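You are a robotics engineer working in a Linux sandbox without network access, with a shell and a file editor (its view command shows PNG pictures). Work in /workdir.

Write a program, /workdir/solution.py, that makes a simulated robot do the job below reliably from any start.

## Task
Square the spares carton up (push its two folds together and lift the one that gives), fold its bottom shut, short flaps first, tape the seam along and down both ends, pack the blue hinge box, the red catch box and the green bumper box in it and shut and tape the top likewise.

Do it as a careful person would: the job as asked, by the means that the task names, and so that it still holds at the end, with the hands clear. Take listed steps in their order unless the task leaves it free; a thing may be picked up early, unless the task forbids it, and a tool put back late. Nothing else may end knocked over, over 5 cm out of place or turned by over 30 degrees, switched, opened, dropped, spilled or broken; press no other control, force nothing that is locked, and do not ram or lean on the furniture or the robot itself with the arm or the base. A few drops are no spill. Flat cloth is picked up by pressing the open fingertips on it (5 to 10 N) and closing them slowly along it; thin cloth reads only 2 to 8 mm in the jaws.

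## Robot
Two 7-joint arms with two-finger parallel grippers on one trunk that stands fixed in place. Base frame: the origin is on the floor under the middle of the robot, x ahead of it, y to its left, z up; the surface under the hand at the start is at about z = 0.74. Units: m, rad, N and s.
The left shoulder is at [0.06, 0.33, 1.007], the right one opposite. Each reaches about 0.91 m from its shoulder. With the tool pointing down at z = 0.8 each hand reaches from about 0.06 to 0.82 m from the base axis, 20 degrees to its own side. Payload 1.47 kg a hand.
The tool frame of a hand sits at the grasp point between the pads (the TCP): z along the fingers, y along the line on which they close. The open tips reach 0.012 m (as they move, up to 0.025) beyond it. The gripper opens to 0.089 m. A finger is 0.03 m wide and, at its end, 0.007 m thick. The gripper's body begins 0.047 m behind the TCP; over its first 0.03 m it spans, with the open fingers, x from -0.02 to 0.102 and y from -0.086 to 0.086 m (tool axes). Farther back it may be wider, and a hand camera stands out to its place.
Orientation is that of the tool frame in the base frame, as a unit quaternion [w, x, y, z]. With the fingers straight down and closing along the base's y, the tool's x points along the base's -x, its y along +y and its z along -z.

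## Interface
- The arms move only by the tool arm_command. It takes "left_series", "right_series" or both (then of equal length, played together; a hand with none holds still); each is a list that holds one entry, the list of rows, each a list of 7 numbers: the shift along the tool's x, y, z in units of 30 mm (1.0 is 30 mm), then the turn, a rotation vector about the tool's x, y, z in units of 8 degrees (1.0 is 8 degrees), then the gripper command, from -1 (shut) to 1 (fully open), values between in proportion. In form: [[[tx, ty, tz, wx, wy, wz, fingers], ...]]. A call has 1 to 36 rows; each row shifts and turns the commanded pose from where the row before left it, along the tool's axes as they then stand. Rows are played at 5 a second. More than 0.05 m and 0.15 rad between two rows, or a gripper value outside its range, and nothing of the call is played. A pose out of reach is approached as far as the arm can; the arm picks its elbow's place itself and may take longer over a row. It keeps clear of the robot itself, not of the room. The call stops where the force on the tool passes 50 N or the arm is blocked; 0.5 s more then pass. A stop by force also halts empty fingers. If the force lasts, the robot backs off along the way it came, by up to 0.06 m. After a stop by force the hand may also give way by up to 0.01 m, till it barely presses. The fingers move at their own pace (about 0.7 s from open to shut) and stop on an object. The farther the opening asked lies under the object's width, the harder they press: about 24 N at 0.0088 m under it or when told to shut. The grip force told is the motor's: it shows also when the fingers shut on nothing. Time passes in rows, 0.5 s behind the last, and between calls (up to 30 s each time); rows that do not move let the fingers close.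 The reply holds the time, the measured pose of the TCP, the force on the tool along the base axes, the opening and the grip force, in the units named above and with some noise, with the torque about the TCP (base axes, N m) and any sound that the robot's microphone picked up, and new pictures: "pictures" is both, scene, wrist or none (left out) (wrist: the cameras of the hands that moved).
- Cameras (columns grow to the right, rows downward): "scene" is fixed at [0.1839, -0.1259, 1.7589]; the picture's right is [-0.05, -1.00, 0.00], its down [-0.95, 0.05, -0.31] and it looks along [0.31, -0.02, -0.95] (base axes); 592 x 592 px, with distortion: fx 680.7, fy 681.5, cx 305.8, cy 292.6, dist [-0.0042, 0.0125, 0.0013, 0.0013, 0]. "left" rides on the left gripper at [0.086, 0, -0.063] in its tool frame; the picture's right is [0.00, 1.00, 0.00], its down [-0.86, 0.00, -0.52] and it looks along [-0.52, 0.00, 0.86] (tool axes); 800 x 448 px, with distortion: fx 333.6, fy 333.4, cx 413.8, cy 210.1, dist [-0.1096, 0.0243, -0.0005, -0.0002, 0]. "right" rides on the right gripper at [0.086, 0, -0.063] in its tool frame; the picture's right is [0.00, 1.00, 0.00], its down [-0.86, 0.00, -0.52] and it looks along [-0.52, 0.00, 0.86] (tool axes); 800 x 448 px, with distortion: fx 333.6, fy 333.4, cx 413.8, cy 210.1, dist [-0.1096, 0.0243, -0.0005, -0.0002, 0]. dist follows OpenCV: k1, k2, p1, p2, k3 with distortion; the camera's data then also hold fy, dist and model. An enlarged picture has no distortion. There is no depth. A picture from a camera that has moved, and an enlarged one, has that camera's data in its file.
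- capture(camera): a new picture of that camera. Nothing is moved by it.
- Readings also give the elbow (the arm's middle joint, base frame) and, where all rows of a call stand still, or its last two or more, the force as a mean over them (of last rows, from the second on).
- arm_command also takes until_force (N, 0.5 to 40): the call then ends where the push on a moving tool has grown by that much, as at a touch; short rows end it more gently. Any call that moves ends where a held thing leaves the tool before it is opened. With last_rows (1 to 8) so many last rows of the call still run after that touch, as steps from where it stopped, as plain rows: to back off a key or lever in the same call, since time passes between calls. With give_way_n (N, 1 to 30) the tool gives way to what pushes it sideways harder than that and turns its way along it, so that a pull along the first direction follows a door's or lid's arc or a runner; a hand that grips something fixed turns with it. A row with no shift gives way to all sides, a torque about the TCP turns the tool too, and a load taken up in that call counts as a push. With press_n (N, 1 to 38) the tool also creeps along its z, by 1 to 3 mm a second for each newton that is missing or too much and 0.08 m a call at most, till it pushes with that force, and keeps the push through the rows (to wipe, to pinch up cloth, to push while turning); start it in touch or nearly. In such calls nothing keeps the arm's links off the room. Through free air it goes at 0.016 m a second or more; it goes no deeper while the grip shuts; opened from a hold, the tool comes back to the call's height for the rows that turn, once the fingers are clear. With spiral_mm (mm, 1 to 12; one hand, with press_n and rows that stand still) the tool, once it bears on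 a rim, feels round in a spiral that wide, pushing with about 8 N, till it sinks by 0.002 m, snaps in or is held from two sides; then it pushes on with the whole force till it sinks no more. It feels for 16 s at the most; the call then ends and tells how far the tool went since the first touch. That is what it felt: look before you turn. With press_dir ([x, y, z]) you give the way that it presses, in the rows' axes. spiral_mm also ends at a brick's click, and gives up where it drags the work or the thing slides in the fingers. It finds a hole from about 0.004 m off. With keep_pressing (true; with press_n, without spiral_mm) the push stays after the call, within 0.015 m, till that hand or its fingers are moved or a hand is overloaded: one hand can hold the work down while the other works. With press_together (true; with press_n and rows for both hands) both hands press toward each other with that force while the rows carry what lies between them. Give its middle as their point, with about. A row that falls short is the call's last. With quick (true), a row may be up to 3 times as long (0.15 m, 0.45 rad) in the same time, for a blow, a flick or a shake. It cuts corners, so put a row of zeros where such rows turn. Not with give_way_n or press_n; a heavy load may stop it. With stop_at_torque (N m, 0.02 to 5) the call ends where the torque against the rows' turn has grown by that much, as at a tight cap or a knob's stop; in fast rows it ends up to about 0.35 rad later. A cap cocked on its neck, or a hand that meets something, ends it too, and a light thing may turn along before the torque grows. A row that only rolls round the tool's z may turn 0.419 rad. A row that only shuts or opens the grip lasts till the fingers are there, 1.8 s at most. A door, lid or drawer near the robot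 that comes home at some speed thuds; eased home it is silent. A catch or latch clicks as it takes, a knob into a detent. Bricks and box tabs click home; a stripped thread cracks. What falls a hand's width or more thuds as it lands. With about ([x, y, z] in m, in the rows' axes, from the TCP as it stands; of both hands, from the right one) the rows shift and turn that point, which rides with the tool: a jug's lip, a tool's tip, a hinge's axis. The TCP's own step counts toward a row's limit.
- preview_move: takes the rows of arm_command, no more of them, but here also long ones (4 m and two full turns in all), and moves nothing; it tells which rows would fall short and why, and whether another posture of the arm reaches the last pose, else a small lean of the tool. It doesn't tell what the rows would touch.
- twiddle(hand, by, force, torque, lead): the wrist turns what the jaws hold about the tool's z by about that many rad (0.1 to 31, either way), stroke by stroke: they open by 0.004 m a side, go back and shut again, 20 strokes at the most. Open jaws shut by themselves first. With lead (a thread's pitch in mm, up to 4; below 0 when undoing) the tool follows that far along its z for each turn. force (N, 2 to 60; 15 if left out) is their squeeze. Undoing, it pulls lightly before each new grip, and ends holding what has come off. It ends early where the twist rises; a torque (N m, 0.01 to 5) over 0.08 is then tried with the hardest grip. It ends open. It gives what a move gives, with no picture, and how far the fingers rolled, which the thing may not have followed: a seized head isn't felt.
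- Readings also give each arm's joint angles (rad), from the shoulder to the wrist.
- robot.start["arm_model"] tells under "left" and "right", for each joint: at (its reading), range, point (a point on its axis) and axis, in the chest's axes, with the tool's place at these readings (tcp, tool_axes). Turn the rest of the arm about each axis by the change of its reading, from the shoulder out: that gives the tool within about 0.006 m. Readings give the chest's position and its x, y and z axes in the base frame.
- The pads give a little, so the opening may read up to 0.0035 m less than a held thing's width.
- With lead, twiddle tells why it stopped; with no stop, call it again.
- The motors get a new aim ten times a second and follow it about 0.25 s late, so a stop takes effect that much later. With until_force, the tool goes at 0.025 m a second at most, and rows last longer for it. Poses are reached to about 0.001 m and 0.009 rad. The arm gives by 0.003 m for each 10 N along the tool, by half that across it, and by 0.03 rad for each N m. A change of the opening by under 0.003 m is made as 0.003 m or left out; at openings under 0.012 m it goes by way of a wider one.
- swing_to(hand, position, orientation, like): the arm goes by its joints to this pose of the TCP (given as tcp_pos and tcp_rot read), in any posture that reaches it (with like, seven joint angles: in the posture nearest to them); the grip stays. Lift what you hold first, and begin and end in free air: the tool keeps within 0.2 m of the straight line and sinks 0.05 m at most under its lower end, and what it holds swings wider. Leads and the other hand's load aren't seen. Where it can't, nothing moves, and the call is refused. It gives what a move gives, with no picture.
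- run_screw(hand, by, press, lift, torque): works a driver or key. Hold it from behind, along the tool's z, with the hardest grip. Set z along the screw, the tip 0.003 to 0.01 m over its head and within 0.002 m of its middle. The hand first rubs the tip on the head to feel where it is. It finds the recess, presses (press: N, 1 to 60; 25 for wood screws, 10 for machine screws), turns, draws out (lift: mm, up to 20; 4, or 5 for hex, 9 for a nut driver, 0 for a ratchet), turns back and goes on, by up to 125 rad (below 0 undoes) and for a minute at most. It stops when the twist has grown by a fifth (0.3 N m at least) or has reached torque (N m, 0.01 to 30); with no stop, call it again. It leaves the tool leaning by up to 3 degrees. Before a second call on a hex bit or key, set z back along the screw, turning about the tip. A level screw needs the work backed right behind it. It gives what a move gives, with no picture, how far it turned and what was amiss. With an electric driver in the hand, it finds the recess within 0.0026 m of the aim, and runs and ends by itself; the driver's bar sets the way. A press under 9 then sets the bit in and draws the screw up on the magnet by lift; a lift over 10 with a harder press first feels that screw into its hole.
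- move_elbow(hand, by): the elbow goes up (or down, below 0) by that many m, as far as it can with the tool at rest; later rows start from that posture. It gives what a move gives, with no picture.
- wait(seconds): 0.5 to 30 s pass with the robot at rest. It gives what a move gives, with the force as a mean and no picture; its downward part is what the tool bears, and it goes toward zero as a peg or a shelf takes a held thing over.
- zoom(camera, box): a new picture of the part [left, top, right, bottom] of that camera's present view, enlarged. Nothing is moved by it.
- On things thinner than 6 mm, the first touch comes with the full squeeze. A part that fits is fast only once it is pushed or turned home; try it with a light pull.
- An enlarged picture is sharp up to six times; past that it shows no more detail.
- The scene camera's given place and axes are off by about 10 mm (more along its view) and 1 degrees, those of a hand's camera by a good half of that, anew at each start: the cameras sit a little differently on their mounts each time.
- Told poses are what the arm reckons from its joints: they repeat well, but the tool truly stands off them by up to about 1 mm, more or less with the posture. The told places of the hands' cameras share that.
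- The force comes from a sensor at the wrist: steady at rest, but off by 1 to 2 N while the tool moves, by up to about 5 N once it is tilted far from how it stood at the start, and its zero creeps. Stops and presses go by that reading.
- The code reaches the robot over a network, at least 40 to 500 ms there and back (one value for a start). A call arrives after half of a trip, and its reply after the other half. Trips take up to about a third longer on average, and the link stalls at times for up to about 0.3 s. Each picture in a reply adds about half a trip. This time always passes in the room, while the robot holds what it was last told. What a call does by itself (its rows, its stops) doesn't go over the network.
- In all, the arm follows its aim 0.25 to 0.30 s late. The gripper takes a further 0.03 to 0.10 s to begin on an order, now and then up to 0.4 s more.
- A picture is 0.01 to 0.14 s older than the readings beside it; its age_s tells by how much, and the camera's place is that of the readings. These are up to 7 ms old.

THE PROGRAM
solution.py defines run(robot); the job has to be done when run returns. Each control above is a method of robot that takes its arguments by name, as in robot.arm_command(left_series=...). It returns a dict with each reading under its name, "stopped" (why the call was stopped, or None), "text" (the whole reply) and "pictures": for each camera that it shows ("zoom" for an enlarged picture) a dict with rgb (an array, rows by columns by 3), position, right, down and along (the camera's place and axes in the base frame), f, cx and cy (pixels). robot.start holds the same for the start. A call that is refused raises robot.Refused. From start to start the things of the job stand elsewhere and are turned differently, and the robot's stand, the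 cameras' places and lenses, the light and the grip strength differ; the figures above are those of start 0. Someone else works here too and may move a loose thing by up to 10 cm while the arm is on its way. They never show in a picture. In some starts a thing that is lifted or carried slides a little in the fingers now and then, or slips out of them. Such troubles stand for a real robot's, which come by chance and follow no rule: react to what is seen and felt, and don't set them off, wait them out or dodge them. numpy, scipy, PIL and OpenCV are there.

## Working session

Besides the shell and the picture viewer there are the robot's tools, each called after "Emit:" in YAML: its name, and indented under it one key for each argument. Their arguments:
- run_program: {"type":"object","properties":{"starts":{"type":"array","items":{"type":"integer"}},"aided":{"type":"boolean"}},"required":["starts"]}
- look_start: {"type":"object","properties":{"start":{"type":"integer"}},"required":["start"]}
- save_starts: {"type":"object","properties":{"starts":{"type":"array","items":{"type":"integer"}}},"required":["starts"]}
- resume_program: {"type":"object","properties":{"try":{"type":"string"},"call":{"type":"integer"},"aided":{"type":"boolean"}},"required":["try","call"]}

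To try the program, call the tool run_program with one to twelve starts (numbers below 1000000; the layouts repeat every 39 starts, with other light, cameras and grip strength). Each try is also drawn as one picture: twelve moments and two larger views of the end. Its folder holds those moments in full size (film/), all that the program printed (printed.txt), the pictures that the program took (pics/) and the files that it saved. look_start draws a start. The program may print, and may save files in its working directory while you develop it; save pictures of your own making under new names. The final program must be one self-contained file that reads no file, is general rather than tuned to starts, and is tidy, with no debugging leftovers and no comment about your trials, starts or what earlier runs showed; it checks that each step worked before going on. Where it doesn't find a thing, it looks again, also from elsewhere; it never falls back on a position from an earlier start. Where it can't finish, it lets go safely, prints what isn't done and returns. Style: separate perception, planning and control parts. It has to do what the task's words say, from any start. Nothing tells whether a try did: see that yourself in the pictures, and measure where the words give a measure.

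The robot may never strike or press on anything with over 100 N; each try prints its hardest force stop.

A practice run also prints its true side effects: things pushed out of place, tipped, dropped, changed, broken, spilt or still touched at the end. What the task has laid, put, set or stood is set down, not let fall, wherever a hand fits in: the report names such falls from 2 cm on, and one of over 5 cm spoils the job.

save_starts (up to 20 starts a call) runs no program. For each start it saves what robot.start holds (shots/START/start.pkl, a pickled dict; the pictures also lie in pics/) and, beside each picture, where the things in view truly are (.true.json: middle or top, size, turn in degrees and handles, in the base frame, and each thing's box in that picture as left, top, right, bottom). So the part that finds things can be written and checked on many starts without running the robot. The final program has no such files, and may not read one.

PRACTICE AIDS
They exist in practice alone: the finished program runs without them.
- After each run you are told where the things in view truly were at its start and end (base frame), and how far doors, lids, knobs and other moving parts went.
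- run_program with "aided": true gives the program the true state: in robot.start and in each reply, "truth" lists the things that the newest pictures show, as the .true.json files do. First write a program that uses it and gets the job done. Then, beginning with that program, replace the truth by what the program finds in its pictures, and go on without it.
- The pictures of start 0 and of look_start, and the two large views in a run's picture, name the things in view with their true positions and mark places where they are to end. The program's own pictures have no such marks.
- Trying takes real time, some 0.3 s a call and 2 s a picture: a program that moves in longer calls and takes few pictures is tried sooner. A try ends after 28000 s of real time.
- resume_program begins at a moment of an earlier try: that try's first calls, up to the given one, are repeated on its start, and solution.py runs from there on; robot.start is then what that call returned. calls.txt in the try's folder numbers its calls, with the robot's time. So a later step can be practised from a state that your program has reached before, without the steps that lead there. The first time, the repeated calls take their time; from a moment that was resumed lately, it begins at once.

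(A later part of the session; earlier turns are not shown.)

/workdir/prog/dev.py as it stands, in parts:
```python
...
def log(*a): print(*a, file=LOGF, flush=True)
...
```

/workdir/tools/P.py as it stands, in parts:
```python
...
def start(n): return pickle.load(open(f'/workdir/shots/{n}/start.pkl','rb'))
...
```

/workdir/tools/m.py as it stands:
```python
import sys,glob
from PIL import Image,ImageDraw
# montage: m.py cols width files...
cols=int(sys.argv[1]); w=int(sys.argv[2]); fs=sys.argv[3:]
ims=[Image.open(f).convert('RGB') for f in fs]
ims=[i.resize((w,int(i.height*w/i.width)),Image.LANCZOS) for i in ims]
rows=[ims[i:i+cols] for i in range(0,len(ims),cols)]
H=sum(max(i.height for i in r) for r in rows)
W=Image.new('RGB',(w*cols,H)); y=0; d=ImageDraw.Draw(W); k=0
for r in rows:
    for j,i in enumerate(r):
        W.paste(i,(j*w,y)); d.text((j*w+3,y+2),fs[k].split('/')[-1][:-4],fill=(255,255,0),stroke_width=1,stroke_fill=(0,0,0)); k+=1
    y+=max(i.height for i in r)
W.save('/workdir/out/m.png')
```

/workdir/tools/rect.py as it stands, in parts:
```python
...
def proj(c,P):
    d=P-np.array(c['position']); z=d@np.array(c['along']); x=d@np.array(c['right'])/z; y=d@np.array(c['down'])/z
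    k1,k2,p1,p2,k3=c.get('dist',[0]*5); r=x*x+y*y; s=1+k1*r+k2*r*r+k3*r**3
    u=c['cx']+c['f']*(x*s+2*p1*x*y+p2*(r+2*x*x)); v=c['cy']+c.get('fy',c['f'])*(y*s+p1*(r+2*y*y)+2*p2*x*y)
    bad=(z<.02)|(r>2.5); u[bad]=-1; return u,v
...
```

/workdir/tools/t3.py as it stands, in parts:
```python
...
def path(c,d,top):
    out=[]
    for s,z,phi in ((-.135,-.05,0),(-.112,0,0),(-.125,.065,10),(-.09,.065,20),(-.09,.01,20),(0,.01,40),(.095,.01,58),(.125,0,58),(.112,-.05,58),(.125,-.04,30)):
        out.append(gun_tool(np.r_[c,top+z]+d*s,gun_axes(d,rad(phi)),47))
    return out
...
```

```bash
cd /workdir
python3 - <<'E'
import pickle,json,numpy as np,cv2,sys
sys.path.insert(0,'tools')
from rect import proj
L=pickle.load(open('out/layouts.pkl','rb')); print(type(L), L[0] if isinstance(L,list) else list(L.items())[0])
t=json.load(open('shots/1/pics/000_scene.true.json')); print({k:v for k,v in t.items() if k!='things'}); print(t['things'][0]); print(t['things'][1])
p=pickle.load(open('runs/044_start1/looks/0164_gun_1.pkl','rb'))['views'][0]; print({k:v for k,v in p.items() if k not in('rgb','truth')}); print([x for x in p['truth'] if 'gun' in x['name']])
E
```

```text
<class 'list'> {'i': 0, 'xy': array([ 0.45334943, -0.17254834]), 'yaw': 161.0, 'T': {'blue hinge box': {'name': 'blue hinge box', 'centre': [0.481, 0.006, 0.758], 'size': [0.095, 0.052, 0.036], 'yaw': -152.0, 'tilt': 0, 'foot_top_z': [0.74, 0.776], 'box': [561, 118, 630, 211]}, 'spares carton inside': {'name': 'spares carton inside', 'top': [0.468, -0.13, 0.813], 'size': [0.188, 0.128], 'yaw': 161.0}, 'red catch box': {'name': 'red catch box', 'centre': [0.578, 0.165, 0.759], 'size': [0.075, 0.048, 0.038], 'yaw': 147.0, 'tilt': 0, 'foot_top_z': [0.74, 0.778], 'box': [645, 198, 722, 264]}, 'green bumper box': {'name':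 'green bumper box', 'centre': [0.65, -0.047, 0.754], 'size': [0.06, 0.04, 0.028], 'yaw': 19.0, 'tilt': 0, 'foot_top_z': [0.74, 0.768], 'box': [509, 246, 547, 293]}, 'spares carton left top flap': {'name': 'spares carton left top flap', 'centre': [0.456, -0.26, 0.748], 'handles': [[0.447, -0.286, 0.748]], 'moves': 'turns', 'axis': [0.95, -0.32, -0.03], 'pivot': [0.467, -0.226, 0.748], 'now': 0.0, 'shut_open': [90.0, 0.0], 'box': [337, 76, 426, 196]}, 'spares carton front top flap': {'name': 'spares carton front top flap', 'centre': [0.426, -0.254, 0.742], 'handles': [[0.417, -0.28, 0.742]], 'moves': 'turns', 'axis': [-0.95, 0.32, 0.0], 'pivot': [0.437, -0.22, 0.742], 'now': 0.0, 'shut_open': [90.0, 0.0], 'box': [334, 69, 423, 179]}, 'spares carton left wall': {'name': 'spares carton left wall', 'centre': [0.482, -0.182, 0.748], 'moves': 'turns', 'axis': [0.32, 0.95, 0.0], 'pivot': [0.416, -0.16, 0.749], 'now': 2.0, 'shut_open': [90.0, 0.0], 'box': [389, 95, 504, 218]}, 'spares carton back top flap': {'name': 'spares carton back top flap', 'centre': [0.293, -0.209, 0.751], 'handles': [[0.285, -0.235, 0.751]], 'moves': 'turns', 'axis': [0.95, -0.32, 0.0], 'pivot': [0.305, -0.175, 0.751], 'now': 0.0, 'shut_open': [90.0, 0.0], 'box': [361, -46, 475, 91]}, 'spares carton back wall': {'name': 'spares carton back wall', 'centre': [0.321, -0.127, 0.751], 'moves': 'turns', 'axis': [0.32, 0.95, 0.0], 'pivot': [0.227, -0.095, 0.749], 'now': 178.0, 'shut_open': [90.0, 0.0], 'box': [422, -47, 593, 126]}, 'spares carton left bottom flap': {'name': 'spares carton left bottom flap', 'centre': [0.509, -0.104, 0.748], 'handles': [[0.496, -0.071, 0.749]], 'moves': 'turns', 'axis': [-0.95, 0.32, 0.03], 'pivot': [0.497, -0.138, 0.748], 'now': 0.0, 'shut_open': [90.0, 0.0], 'box': [457, 125,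 556, 231]}, 'spares carton back bottom flap': {'name': 'spares carton back bottom flap', 'centre': [0.349, -0.046, 0.751], 'handles': [[0.327, -0.009, 0.751]], 'moves': 'turns', 'axis': [-0.95, 0.32, 0.0], 'pivot': [0.338, -0.079, 0.751], 'now': 0.0, 'shut_open': [90.0, 0.0], 'box': [503, -45, 669, 144]}, 'spares carton front bottom flap': {'name': 'spares carton front bottom flap', 'centre': [0.481, -0.091, 0.742], 'handles': [[0.521, -0.075, 0.742]], 'moves': 'turns', 'axis': [0.95, -0.32, 0.0], 'pivot': [0.47, -0.125, 0.742], 'now': 0.0, 'shut_open': [90.0, 0.0], 'box': [503, 122, 557, 229]}}}
{'time_s': 0.0}
{'name': 'spares carton', 'centre': [0.59, -0.112, 0.742], 'size': [0.2, 0.101, 0.004], 'yaw': -78.0, 'tilt': 0, 'foot_top_z': [0.74, 0.743]}
{'name': 'blue hinge box', 'centre': [0.642, 0.242, 0.758], 'size': [0.095, 0.052, 0.036], 'yaw': -125.0, 'tilt': 0, 'foot_top_z': [0.74, 0.776], 'box': [72, 217, 128, 278]}
{'position': array([ 0.6746, -0.5411,  1.0191]), 'right': array([-0.192 , -0.9814, -0.006 ]), 'down': array([-0.9426,  0.1861, -0.2772]), 'along': array([ 0.2732, -0.0476, -0.9608]), 'f': 333.6, 'cx': 413.8, 'cy': 210.1, 'fy': 333.4, 'dist': array([-0.1096,  0.0243, -0.0005, -0.0002,  0.    ]), 'model': 'radial', 'age_s': 0.02, 'hand': 'right', 'tool': (array([ 0.6626, -0.539 ,  0.9129]), array([[ 0.66548832, -0.19203815,  0.72128125],
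       [-0.13619323, -0.98135503, -0.13562338],
       [ 0.73387785, -0.00797785, -0.67923461]]))}
[{'name': 'red tape gun', 'centre': [0.744, -0.538, 0.769], 'size': [0.307, 0.125, 0.058], 'yaw': -11.0, 'tilt': 0, 'foot_top_z': [0.74, 0.798], 'handles': [[0.649, -0.537, 0.769]]}]
```

```bash
cd /workdir; python3 - <<'E'
import pickle,json,numpy as np,cv2,sys
sys.path.insert(0,'tools')
from rect import proj
L=pickle.load(open('out/layouts.pkl','rb'))
rng=np.random.default_rng(0)
def lc(px): px=np.asarray(px,float)+4; return np.stack([np.log(px[...,0]/px[...,1]),np.log(px[...,2]/px[...,1]),np.log(px[...,1])],-1)
R={}
for l in L:
    st=pickle.load(open(f"shots/{l['i']}/start.pkl",'rb'))
    for cam in ('left','right'):
        c=st['pictures'][cam]; im=cv2.GaussianBlur(c['rgb'].astype('f4'),(0,0),1.2)
        def px(P):
            u,v=proj(c,P); ok=(u>3)&(u<796)&(v>3)&((v<262)|((u>310)&(u<510)&(v<400))); return im[v[ok].astype(int),u[ok].astype(int)]
        P=np.c_[rng.uniform(.36,.72,3000),rng.uniform(-.35,.34,3000),np.full(3000,.74)]
        h=np.radians(l['yaw']); ex=np.array([np.cos(h),np.sin(h)]); ey=np.array([-ex[1],ex[0]]); mid=l['xy']+.07*ex
        a=(P[:,:2]-mid)@ex; b=(P[:,:2]-mid)@ey
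        t=px(P[(abs(a)>.2)|(abs(b)>.15)])
        if len(t)<100: continue
        T=np.median(lc(t),0); R.setdefault('table abs',[]).append(T); 
        R.setdefault('table p10',[]).append(np.percentile(lc(t),10,axis=0)-T); R.setdefault('table p90',[]).append(np.percentile(lc(t),90,axis=0)-T)
        k=px(P[(abs(a)<.15)&(abs(b)<.1)])
        if len(k)>100: R.setdefault('card',[]).append(np.median(lc(k),0)-T)
        for n,th in l['T'].items():
            if n.endswith(' box') or 'gun' in n:
                cen=np.array(th['centre']); h=np.radians(th['yaw']); ex=np.array([np.cos(h),np.sin(h),0]); ey=np.array([-ex[1],ex[0],0])
                Q=cen+rng.uniform(-.6,.6,(1500,1))*th['size'][0]*ex+rng.uniform(-.6,.6,(1500,1))*th['size'][1]*ey+[0,0,th['size'][2]/2]
                k=px(Q)
                if len(k)>1400:
                    d=lc(k)-T; w={'blu':d[:,1]-d[:,0],'red':d[:,0],'gre':-d[:,0]-d[:,1]}[n[:3]]
                    R.setdefault(n,[]).append(np.median(d[w>np.percentile(w,85)],0))
                    if 'gun' in n: R.setdefault('roll',[]).append(np.median(d[-d[:,1]>np.percentile(-d[:,1],88)],0))
                    else: R.setdefault('label',[]).append(np.median(d[d[:,2]>np.percentile(d[:,2],92)],0))
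for k,v in R.items():
    v=np.array(v); print(f'{k:18s} n={len(v):3d} min',v.min(0).round(2),'med',np.median(v,0).round(2),'max',v.max(0).round(2))
print({round(th['foot_top_z'][0],3) for l in L for n,th in l['T'].items() if 'foot_top_z' in th}, {tuple(th['size']) for l in L for n,th in l['T'].items() if 'foot_top_z' in th})
E
python3 tools/m.py 6 320 $(for i in 0 2 5 7 9 11 13 15 17 19 21 23 25 27 29 31 33 35; do echo shots/$i/pics/000_left.png shots/$i/pics/000_right.png; done)
```

```text
table abs          n= 78 min [-0.09 -0.15  4.62] med [-0.02 -0.06  4.87] max [0.17 0.04 5.28]
table p10          n= 78 min [-0.4  -0.06 -0.67] med [-0.01 -0.02 -0.23] max [-0.   -0.01 -0.06]
table p90          n= 78 min [0.01 0.01 0.02] med [0.01 0.02 0.11] max [0.03 0.41 0.38]
card               n= 75 min [ 0.23 -0.57 -0.36] med [ 0.25 -0.39 -0.23] max [ 0.29 -0.33  0.07]
blue hinge box     n= 42 min [-1.41  0.32 -1.58] med [-0.83  0.56 -0.75] max [-0.17  0.69 -0.37]
label              n=114 min [-0.09  0.    0.27] med [0.02 0.03 0.48] max [0.06 0.08 0.63]
red catch box      n= 39 min [ 0.54 -1.01 -2.37] med [ 1.21 -0.44 -1.12] max [ 1.81 -0.05 -0.4 ]
green bumper box   n= 33 min [-1.48 -0.92 -1.2 ] med [-0.73 -0.38 -0.39] max [-0.16 -0.1   0.08]
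{0.74} {(0.095, 0.052, 0.036), (0.06, 0.04, 0.028), (0.307, 0.125, 0.058), (0.2, 0.101, 0.004), (0.42, 0.193, 0.265), (0.075, 0.048, 0.038)}
```

View /workdir/out/m.png

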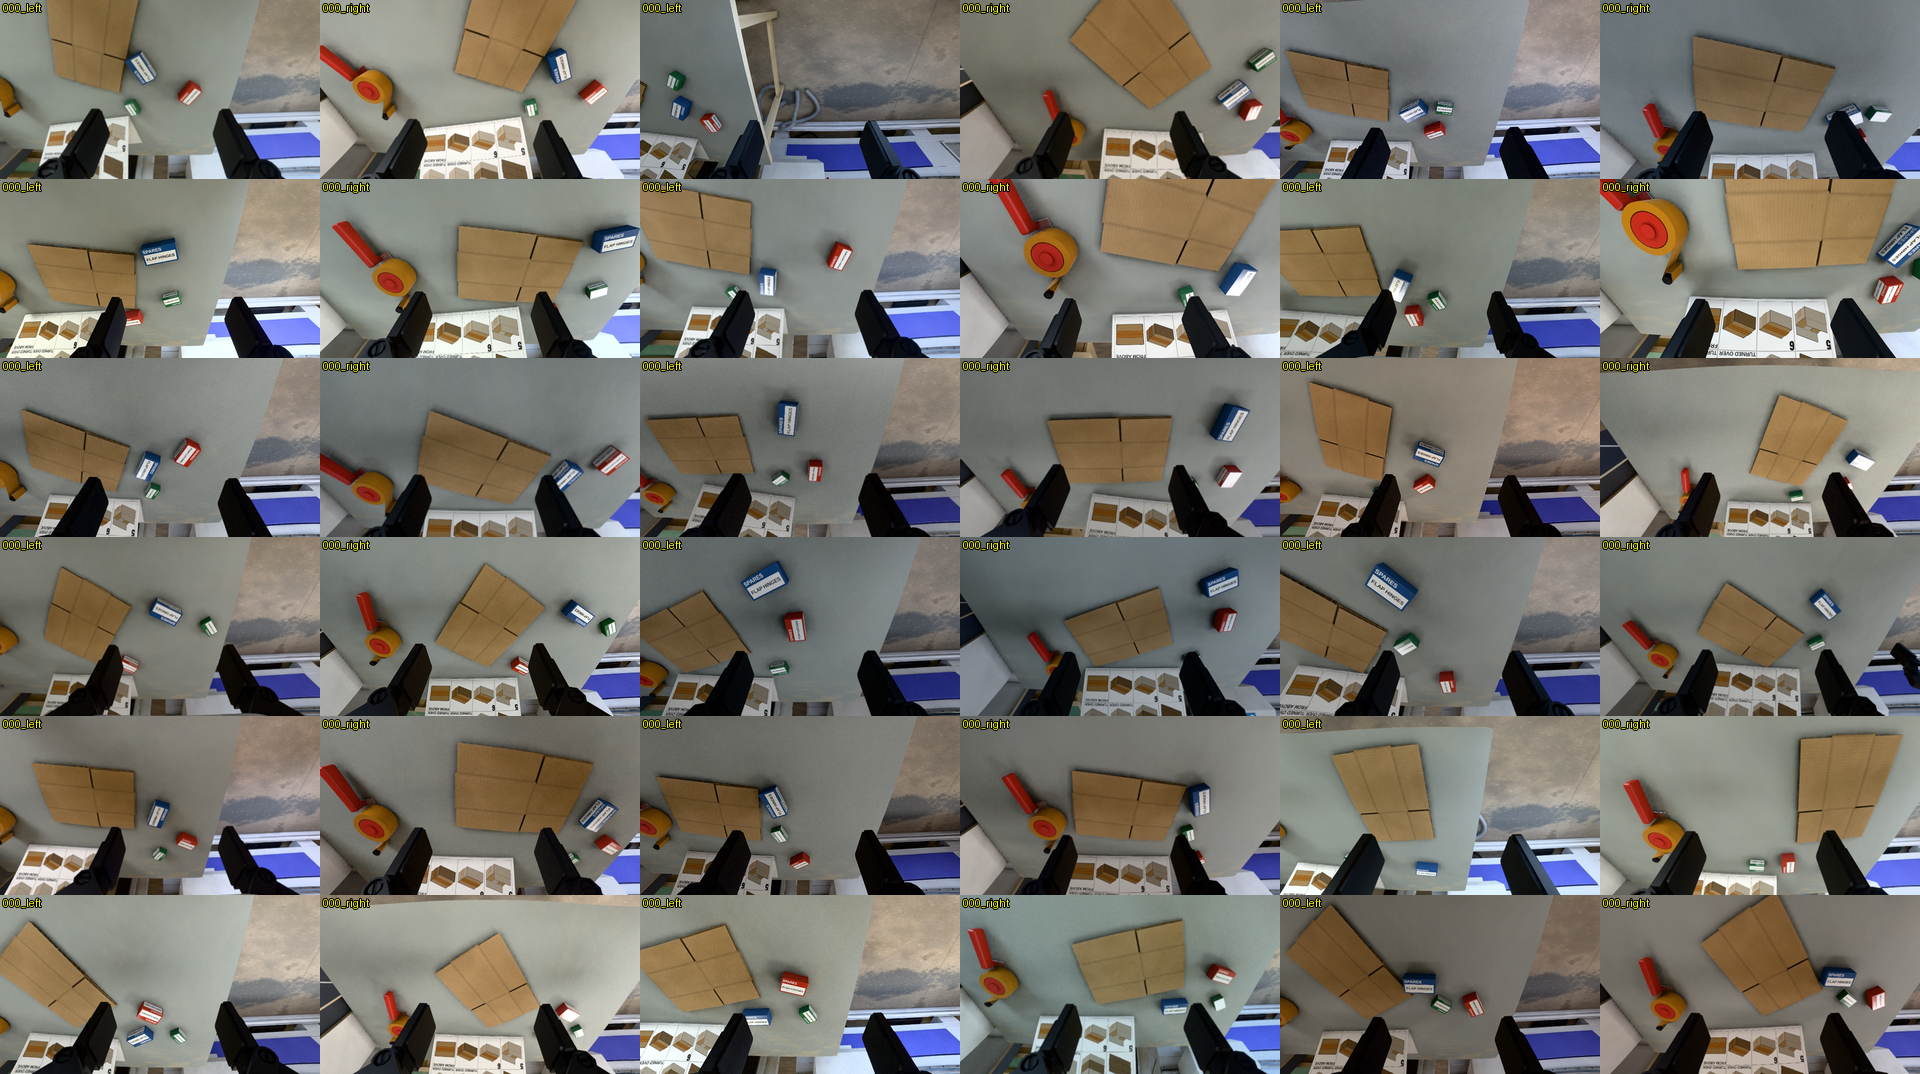

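```bash
cd /workdir; python3 - <<'E'
import pickle,glob,numpy as np,cv2,sys
sys.path.insert(0,'tools')
from rect import proj
rng=np.random.default_rng(0)
def lc(px): px=np.asarray(px,float)+8; return np.stack([np.log(px[...,0]/px[...,1]),np.log(px[...,2]/px[...,1]),np.log(px[...,1])],-1)
for run in ('052_start3','050_start4','048_start1'):
  out={'left':[],'right':[]}
  for f in sorted(glob.glob(f'runs/{run}/looks/*.pkl')):
    for v in pickle.load(open(f,'rb'))['views']:
        im=cv2.GaussianBlur(cv2.imdecode(v['rgb'],1).astype('f4'),(0,0),1.5)
        P=np.c_[rng.uniform(.36,.74,3000),rng.uniform(-.5,.34,3000),np.full(3000,.74)]
        u,w=proj(v,P); ok=(u>3)&(u<796)&(w>3)&(w<262); d=lc(im[w[ok].astype(int),u[ok].astype(int)])
        d=d[(abs(d[:,0])<.13)&(abs(d[:,1]+.05)<.18)]
        if len(d)>200: out[v['hand']].append(np.median(d,0))
  for h,o in out.items(): o=np.array(o); print(run,h,len(o),o.min(0).round(3),o.max(0).round(3))
def cls(f,i,grey):
    v=pickle.load(open(glob.glob(f)[0],'rb'))['views'][i]; im=cv2.GaussianBlur(cv2.imdecode(v['rgb'],1).astype('f4'),(0,0),1.0); d=lc(im)
    m=(abs(d[...,0])<.13)&(abs(d[...,1]+.05)<.18); g=np.median(d[m],0); d=d-g
    hue=np.degrees(np.arctan2(d[...,1],d[...,0])); s=np.hypot(d[...,0],d[...,1])
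    A=cv2.applyColorMap(np.clip((hue+90)*255/90,0,255).astype('u1'),cv2.COLORMAP_TURBO); A[s<.12]=0
    B=cv2.applyColorMap(np.clip(s*255/1.0,0,255).astype('u1'),cv2.COLORMAP_TURBO)
    return cv2.resize(np.hstack([im[...,::-1].astype('u1'),A,B]),None,fx=.7,fy=.7)
bar=cv2.applyColorMap(np.tile(np.linspace(0,255,1680).astype('u1'),(12,1)),cv2.COLORMAP_TURBO)
cv2.imwrite('out/m.png',np.vstack([cls('runs/052_start3/looks/0212*',0,0),cls('runs/052_start3/looks/0212*',1,0) ,cls('runs/052_start3/looks/0337*',0,0),cls('runs/052_start3/looks/0170*',0,0),bar]) if glob.glob('runs/052_start3/looks/0212*') else bar)
print(sorted(x.split('/')[-1] for x in glob.glob('runs/052_start3/looks/*')))
E
```

```text
052_start3 left 28 [ 0.021 -0.169  4.571] [ 0.045 -0.136  4.806]
052_start3 right 27 [-0.015 -0.143  4.811] [ 3.00e-03 -1.22e-01  5.08e+00]
050_start4 left 15 [-0.066 -0.047  4.821] [-0.063 -0.034  5.045]
050_start4 right 10 [-0.042 -0.054  4.991] [-0.039 -0.05   5.075]
048_start1 left 10 [ 0.01  -0.084  4.899] [ 0.017 -0.076  5.211]
048_start1 right 8 [ 0.008 -0.092  4.87 ] [ 0.011 -0.085  5.012]
['0012_box_1.pkl', '0012_box_2.pkl', '0012_box_3.pkl', '0012_flat_0.pkl', '0012_gun_4.pkl', '0016_box_5.pkl', '0028_box_6.pkl', '0032_box_7.pkl', '0044_box_8.pkl', '0056_carton_9.pkl', '0104_carton_10.pkl', '0123_carton_11.pkl', '0136_carton_12.pkl', '0145_carton_13.pkl', '0161_carton_14.pkl', '0164_gun_15.pkl', '0170_hold_16.pkl', '0203_hold_17.pkl', '0213_carton_18.pkl', '0225_carton_19.pkl', '0238_carton_20.pkl', '0251_carton_21.pkl', '0261_carton_22.pkl', '0265_box_23.pkl', '0283_carton_24.pkl', '0287_box_25.pkl', '0305_carton_26.pkl', '0315_carton_27.pkl', '0319_box_28.pkl', '0338_carton_29.pkl', '0347_carton_30.pkl', '0363_carton_31.pkl', '0366_gun_32.pkl', '0372_hold_33.pkl', '0408_hold_34.pkl',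 '0418_carton_35.pkl']
```

```bash
cd /workdir; python3 - <<'E'
import pickle,glob,numpy as np,cv2,sys
def lc(px): px=np.asarray(px,float)+8; return np.stack([np.log(px[...,0]/px[...,1]),np.log(px[...,2]/px[...,1]),np.log(px[...,1])],-1)
def cls(f,i):
    v=pickle.load(open(glob.glob(f)[0],'rb'))['views'][i]; im=cv2.GaussianBlur(cv2.imdecode(v['rgb'],1).astype('f4'),(0,0),1.0); d=lc(im)
    d=d-{'left':[.03,-.15,0],'right':[-.005,-.13,0]}[v['hand']]
    hue=np.degrees(np.arctan2(d[...,1],d[...,0])); s=np.hypot(d[...,0],d[...,1])
    A=cv2.applyColorMap(np.clip((hue+90)*255/90,0,255).astype('u1'),cv2.COLORMAP_TURBO); A[s<.12]=0
    B=cv2.applyColorMap(np.clip(s*255/1.0,0,255).astype('u1'),cv2.COLORMAP_TURBO)
    return cv2.resize(np.hstack([im[...,::-1].astype('u1'),A,B]),None,fx=.7,fy=.7)
bar=cv2.applyColorMap(np.tile(np.linspace(0,255,1680).astype('u1'),(12,1)),cv2.COLORMAP_TURBO); bar[:,::168]=255
cv2.imwrite('out/m.png',np.vstack([cls('runs/052_start3/looks/0213*',0),cls('runs/052_start3/looks/0213*',1) ,cls('runs/052_start3/looks/0338*',1),cls('runs/052_start3/looks/0170*',0),bar]))
E
```

```text
(no output)
```

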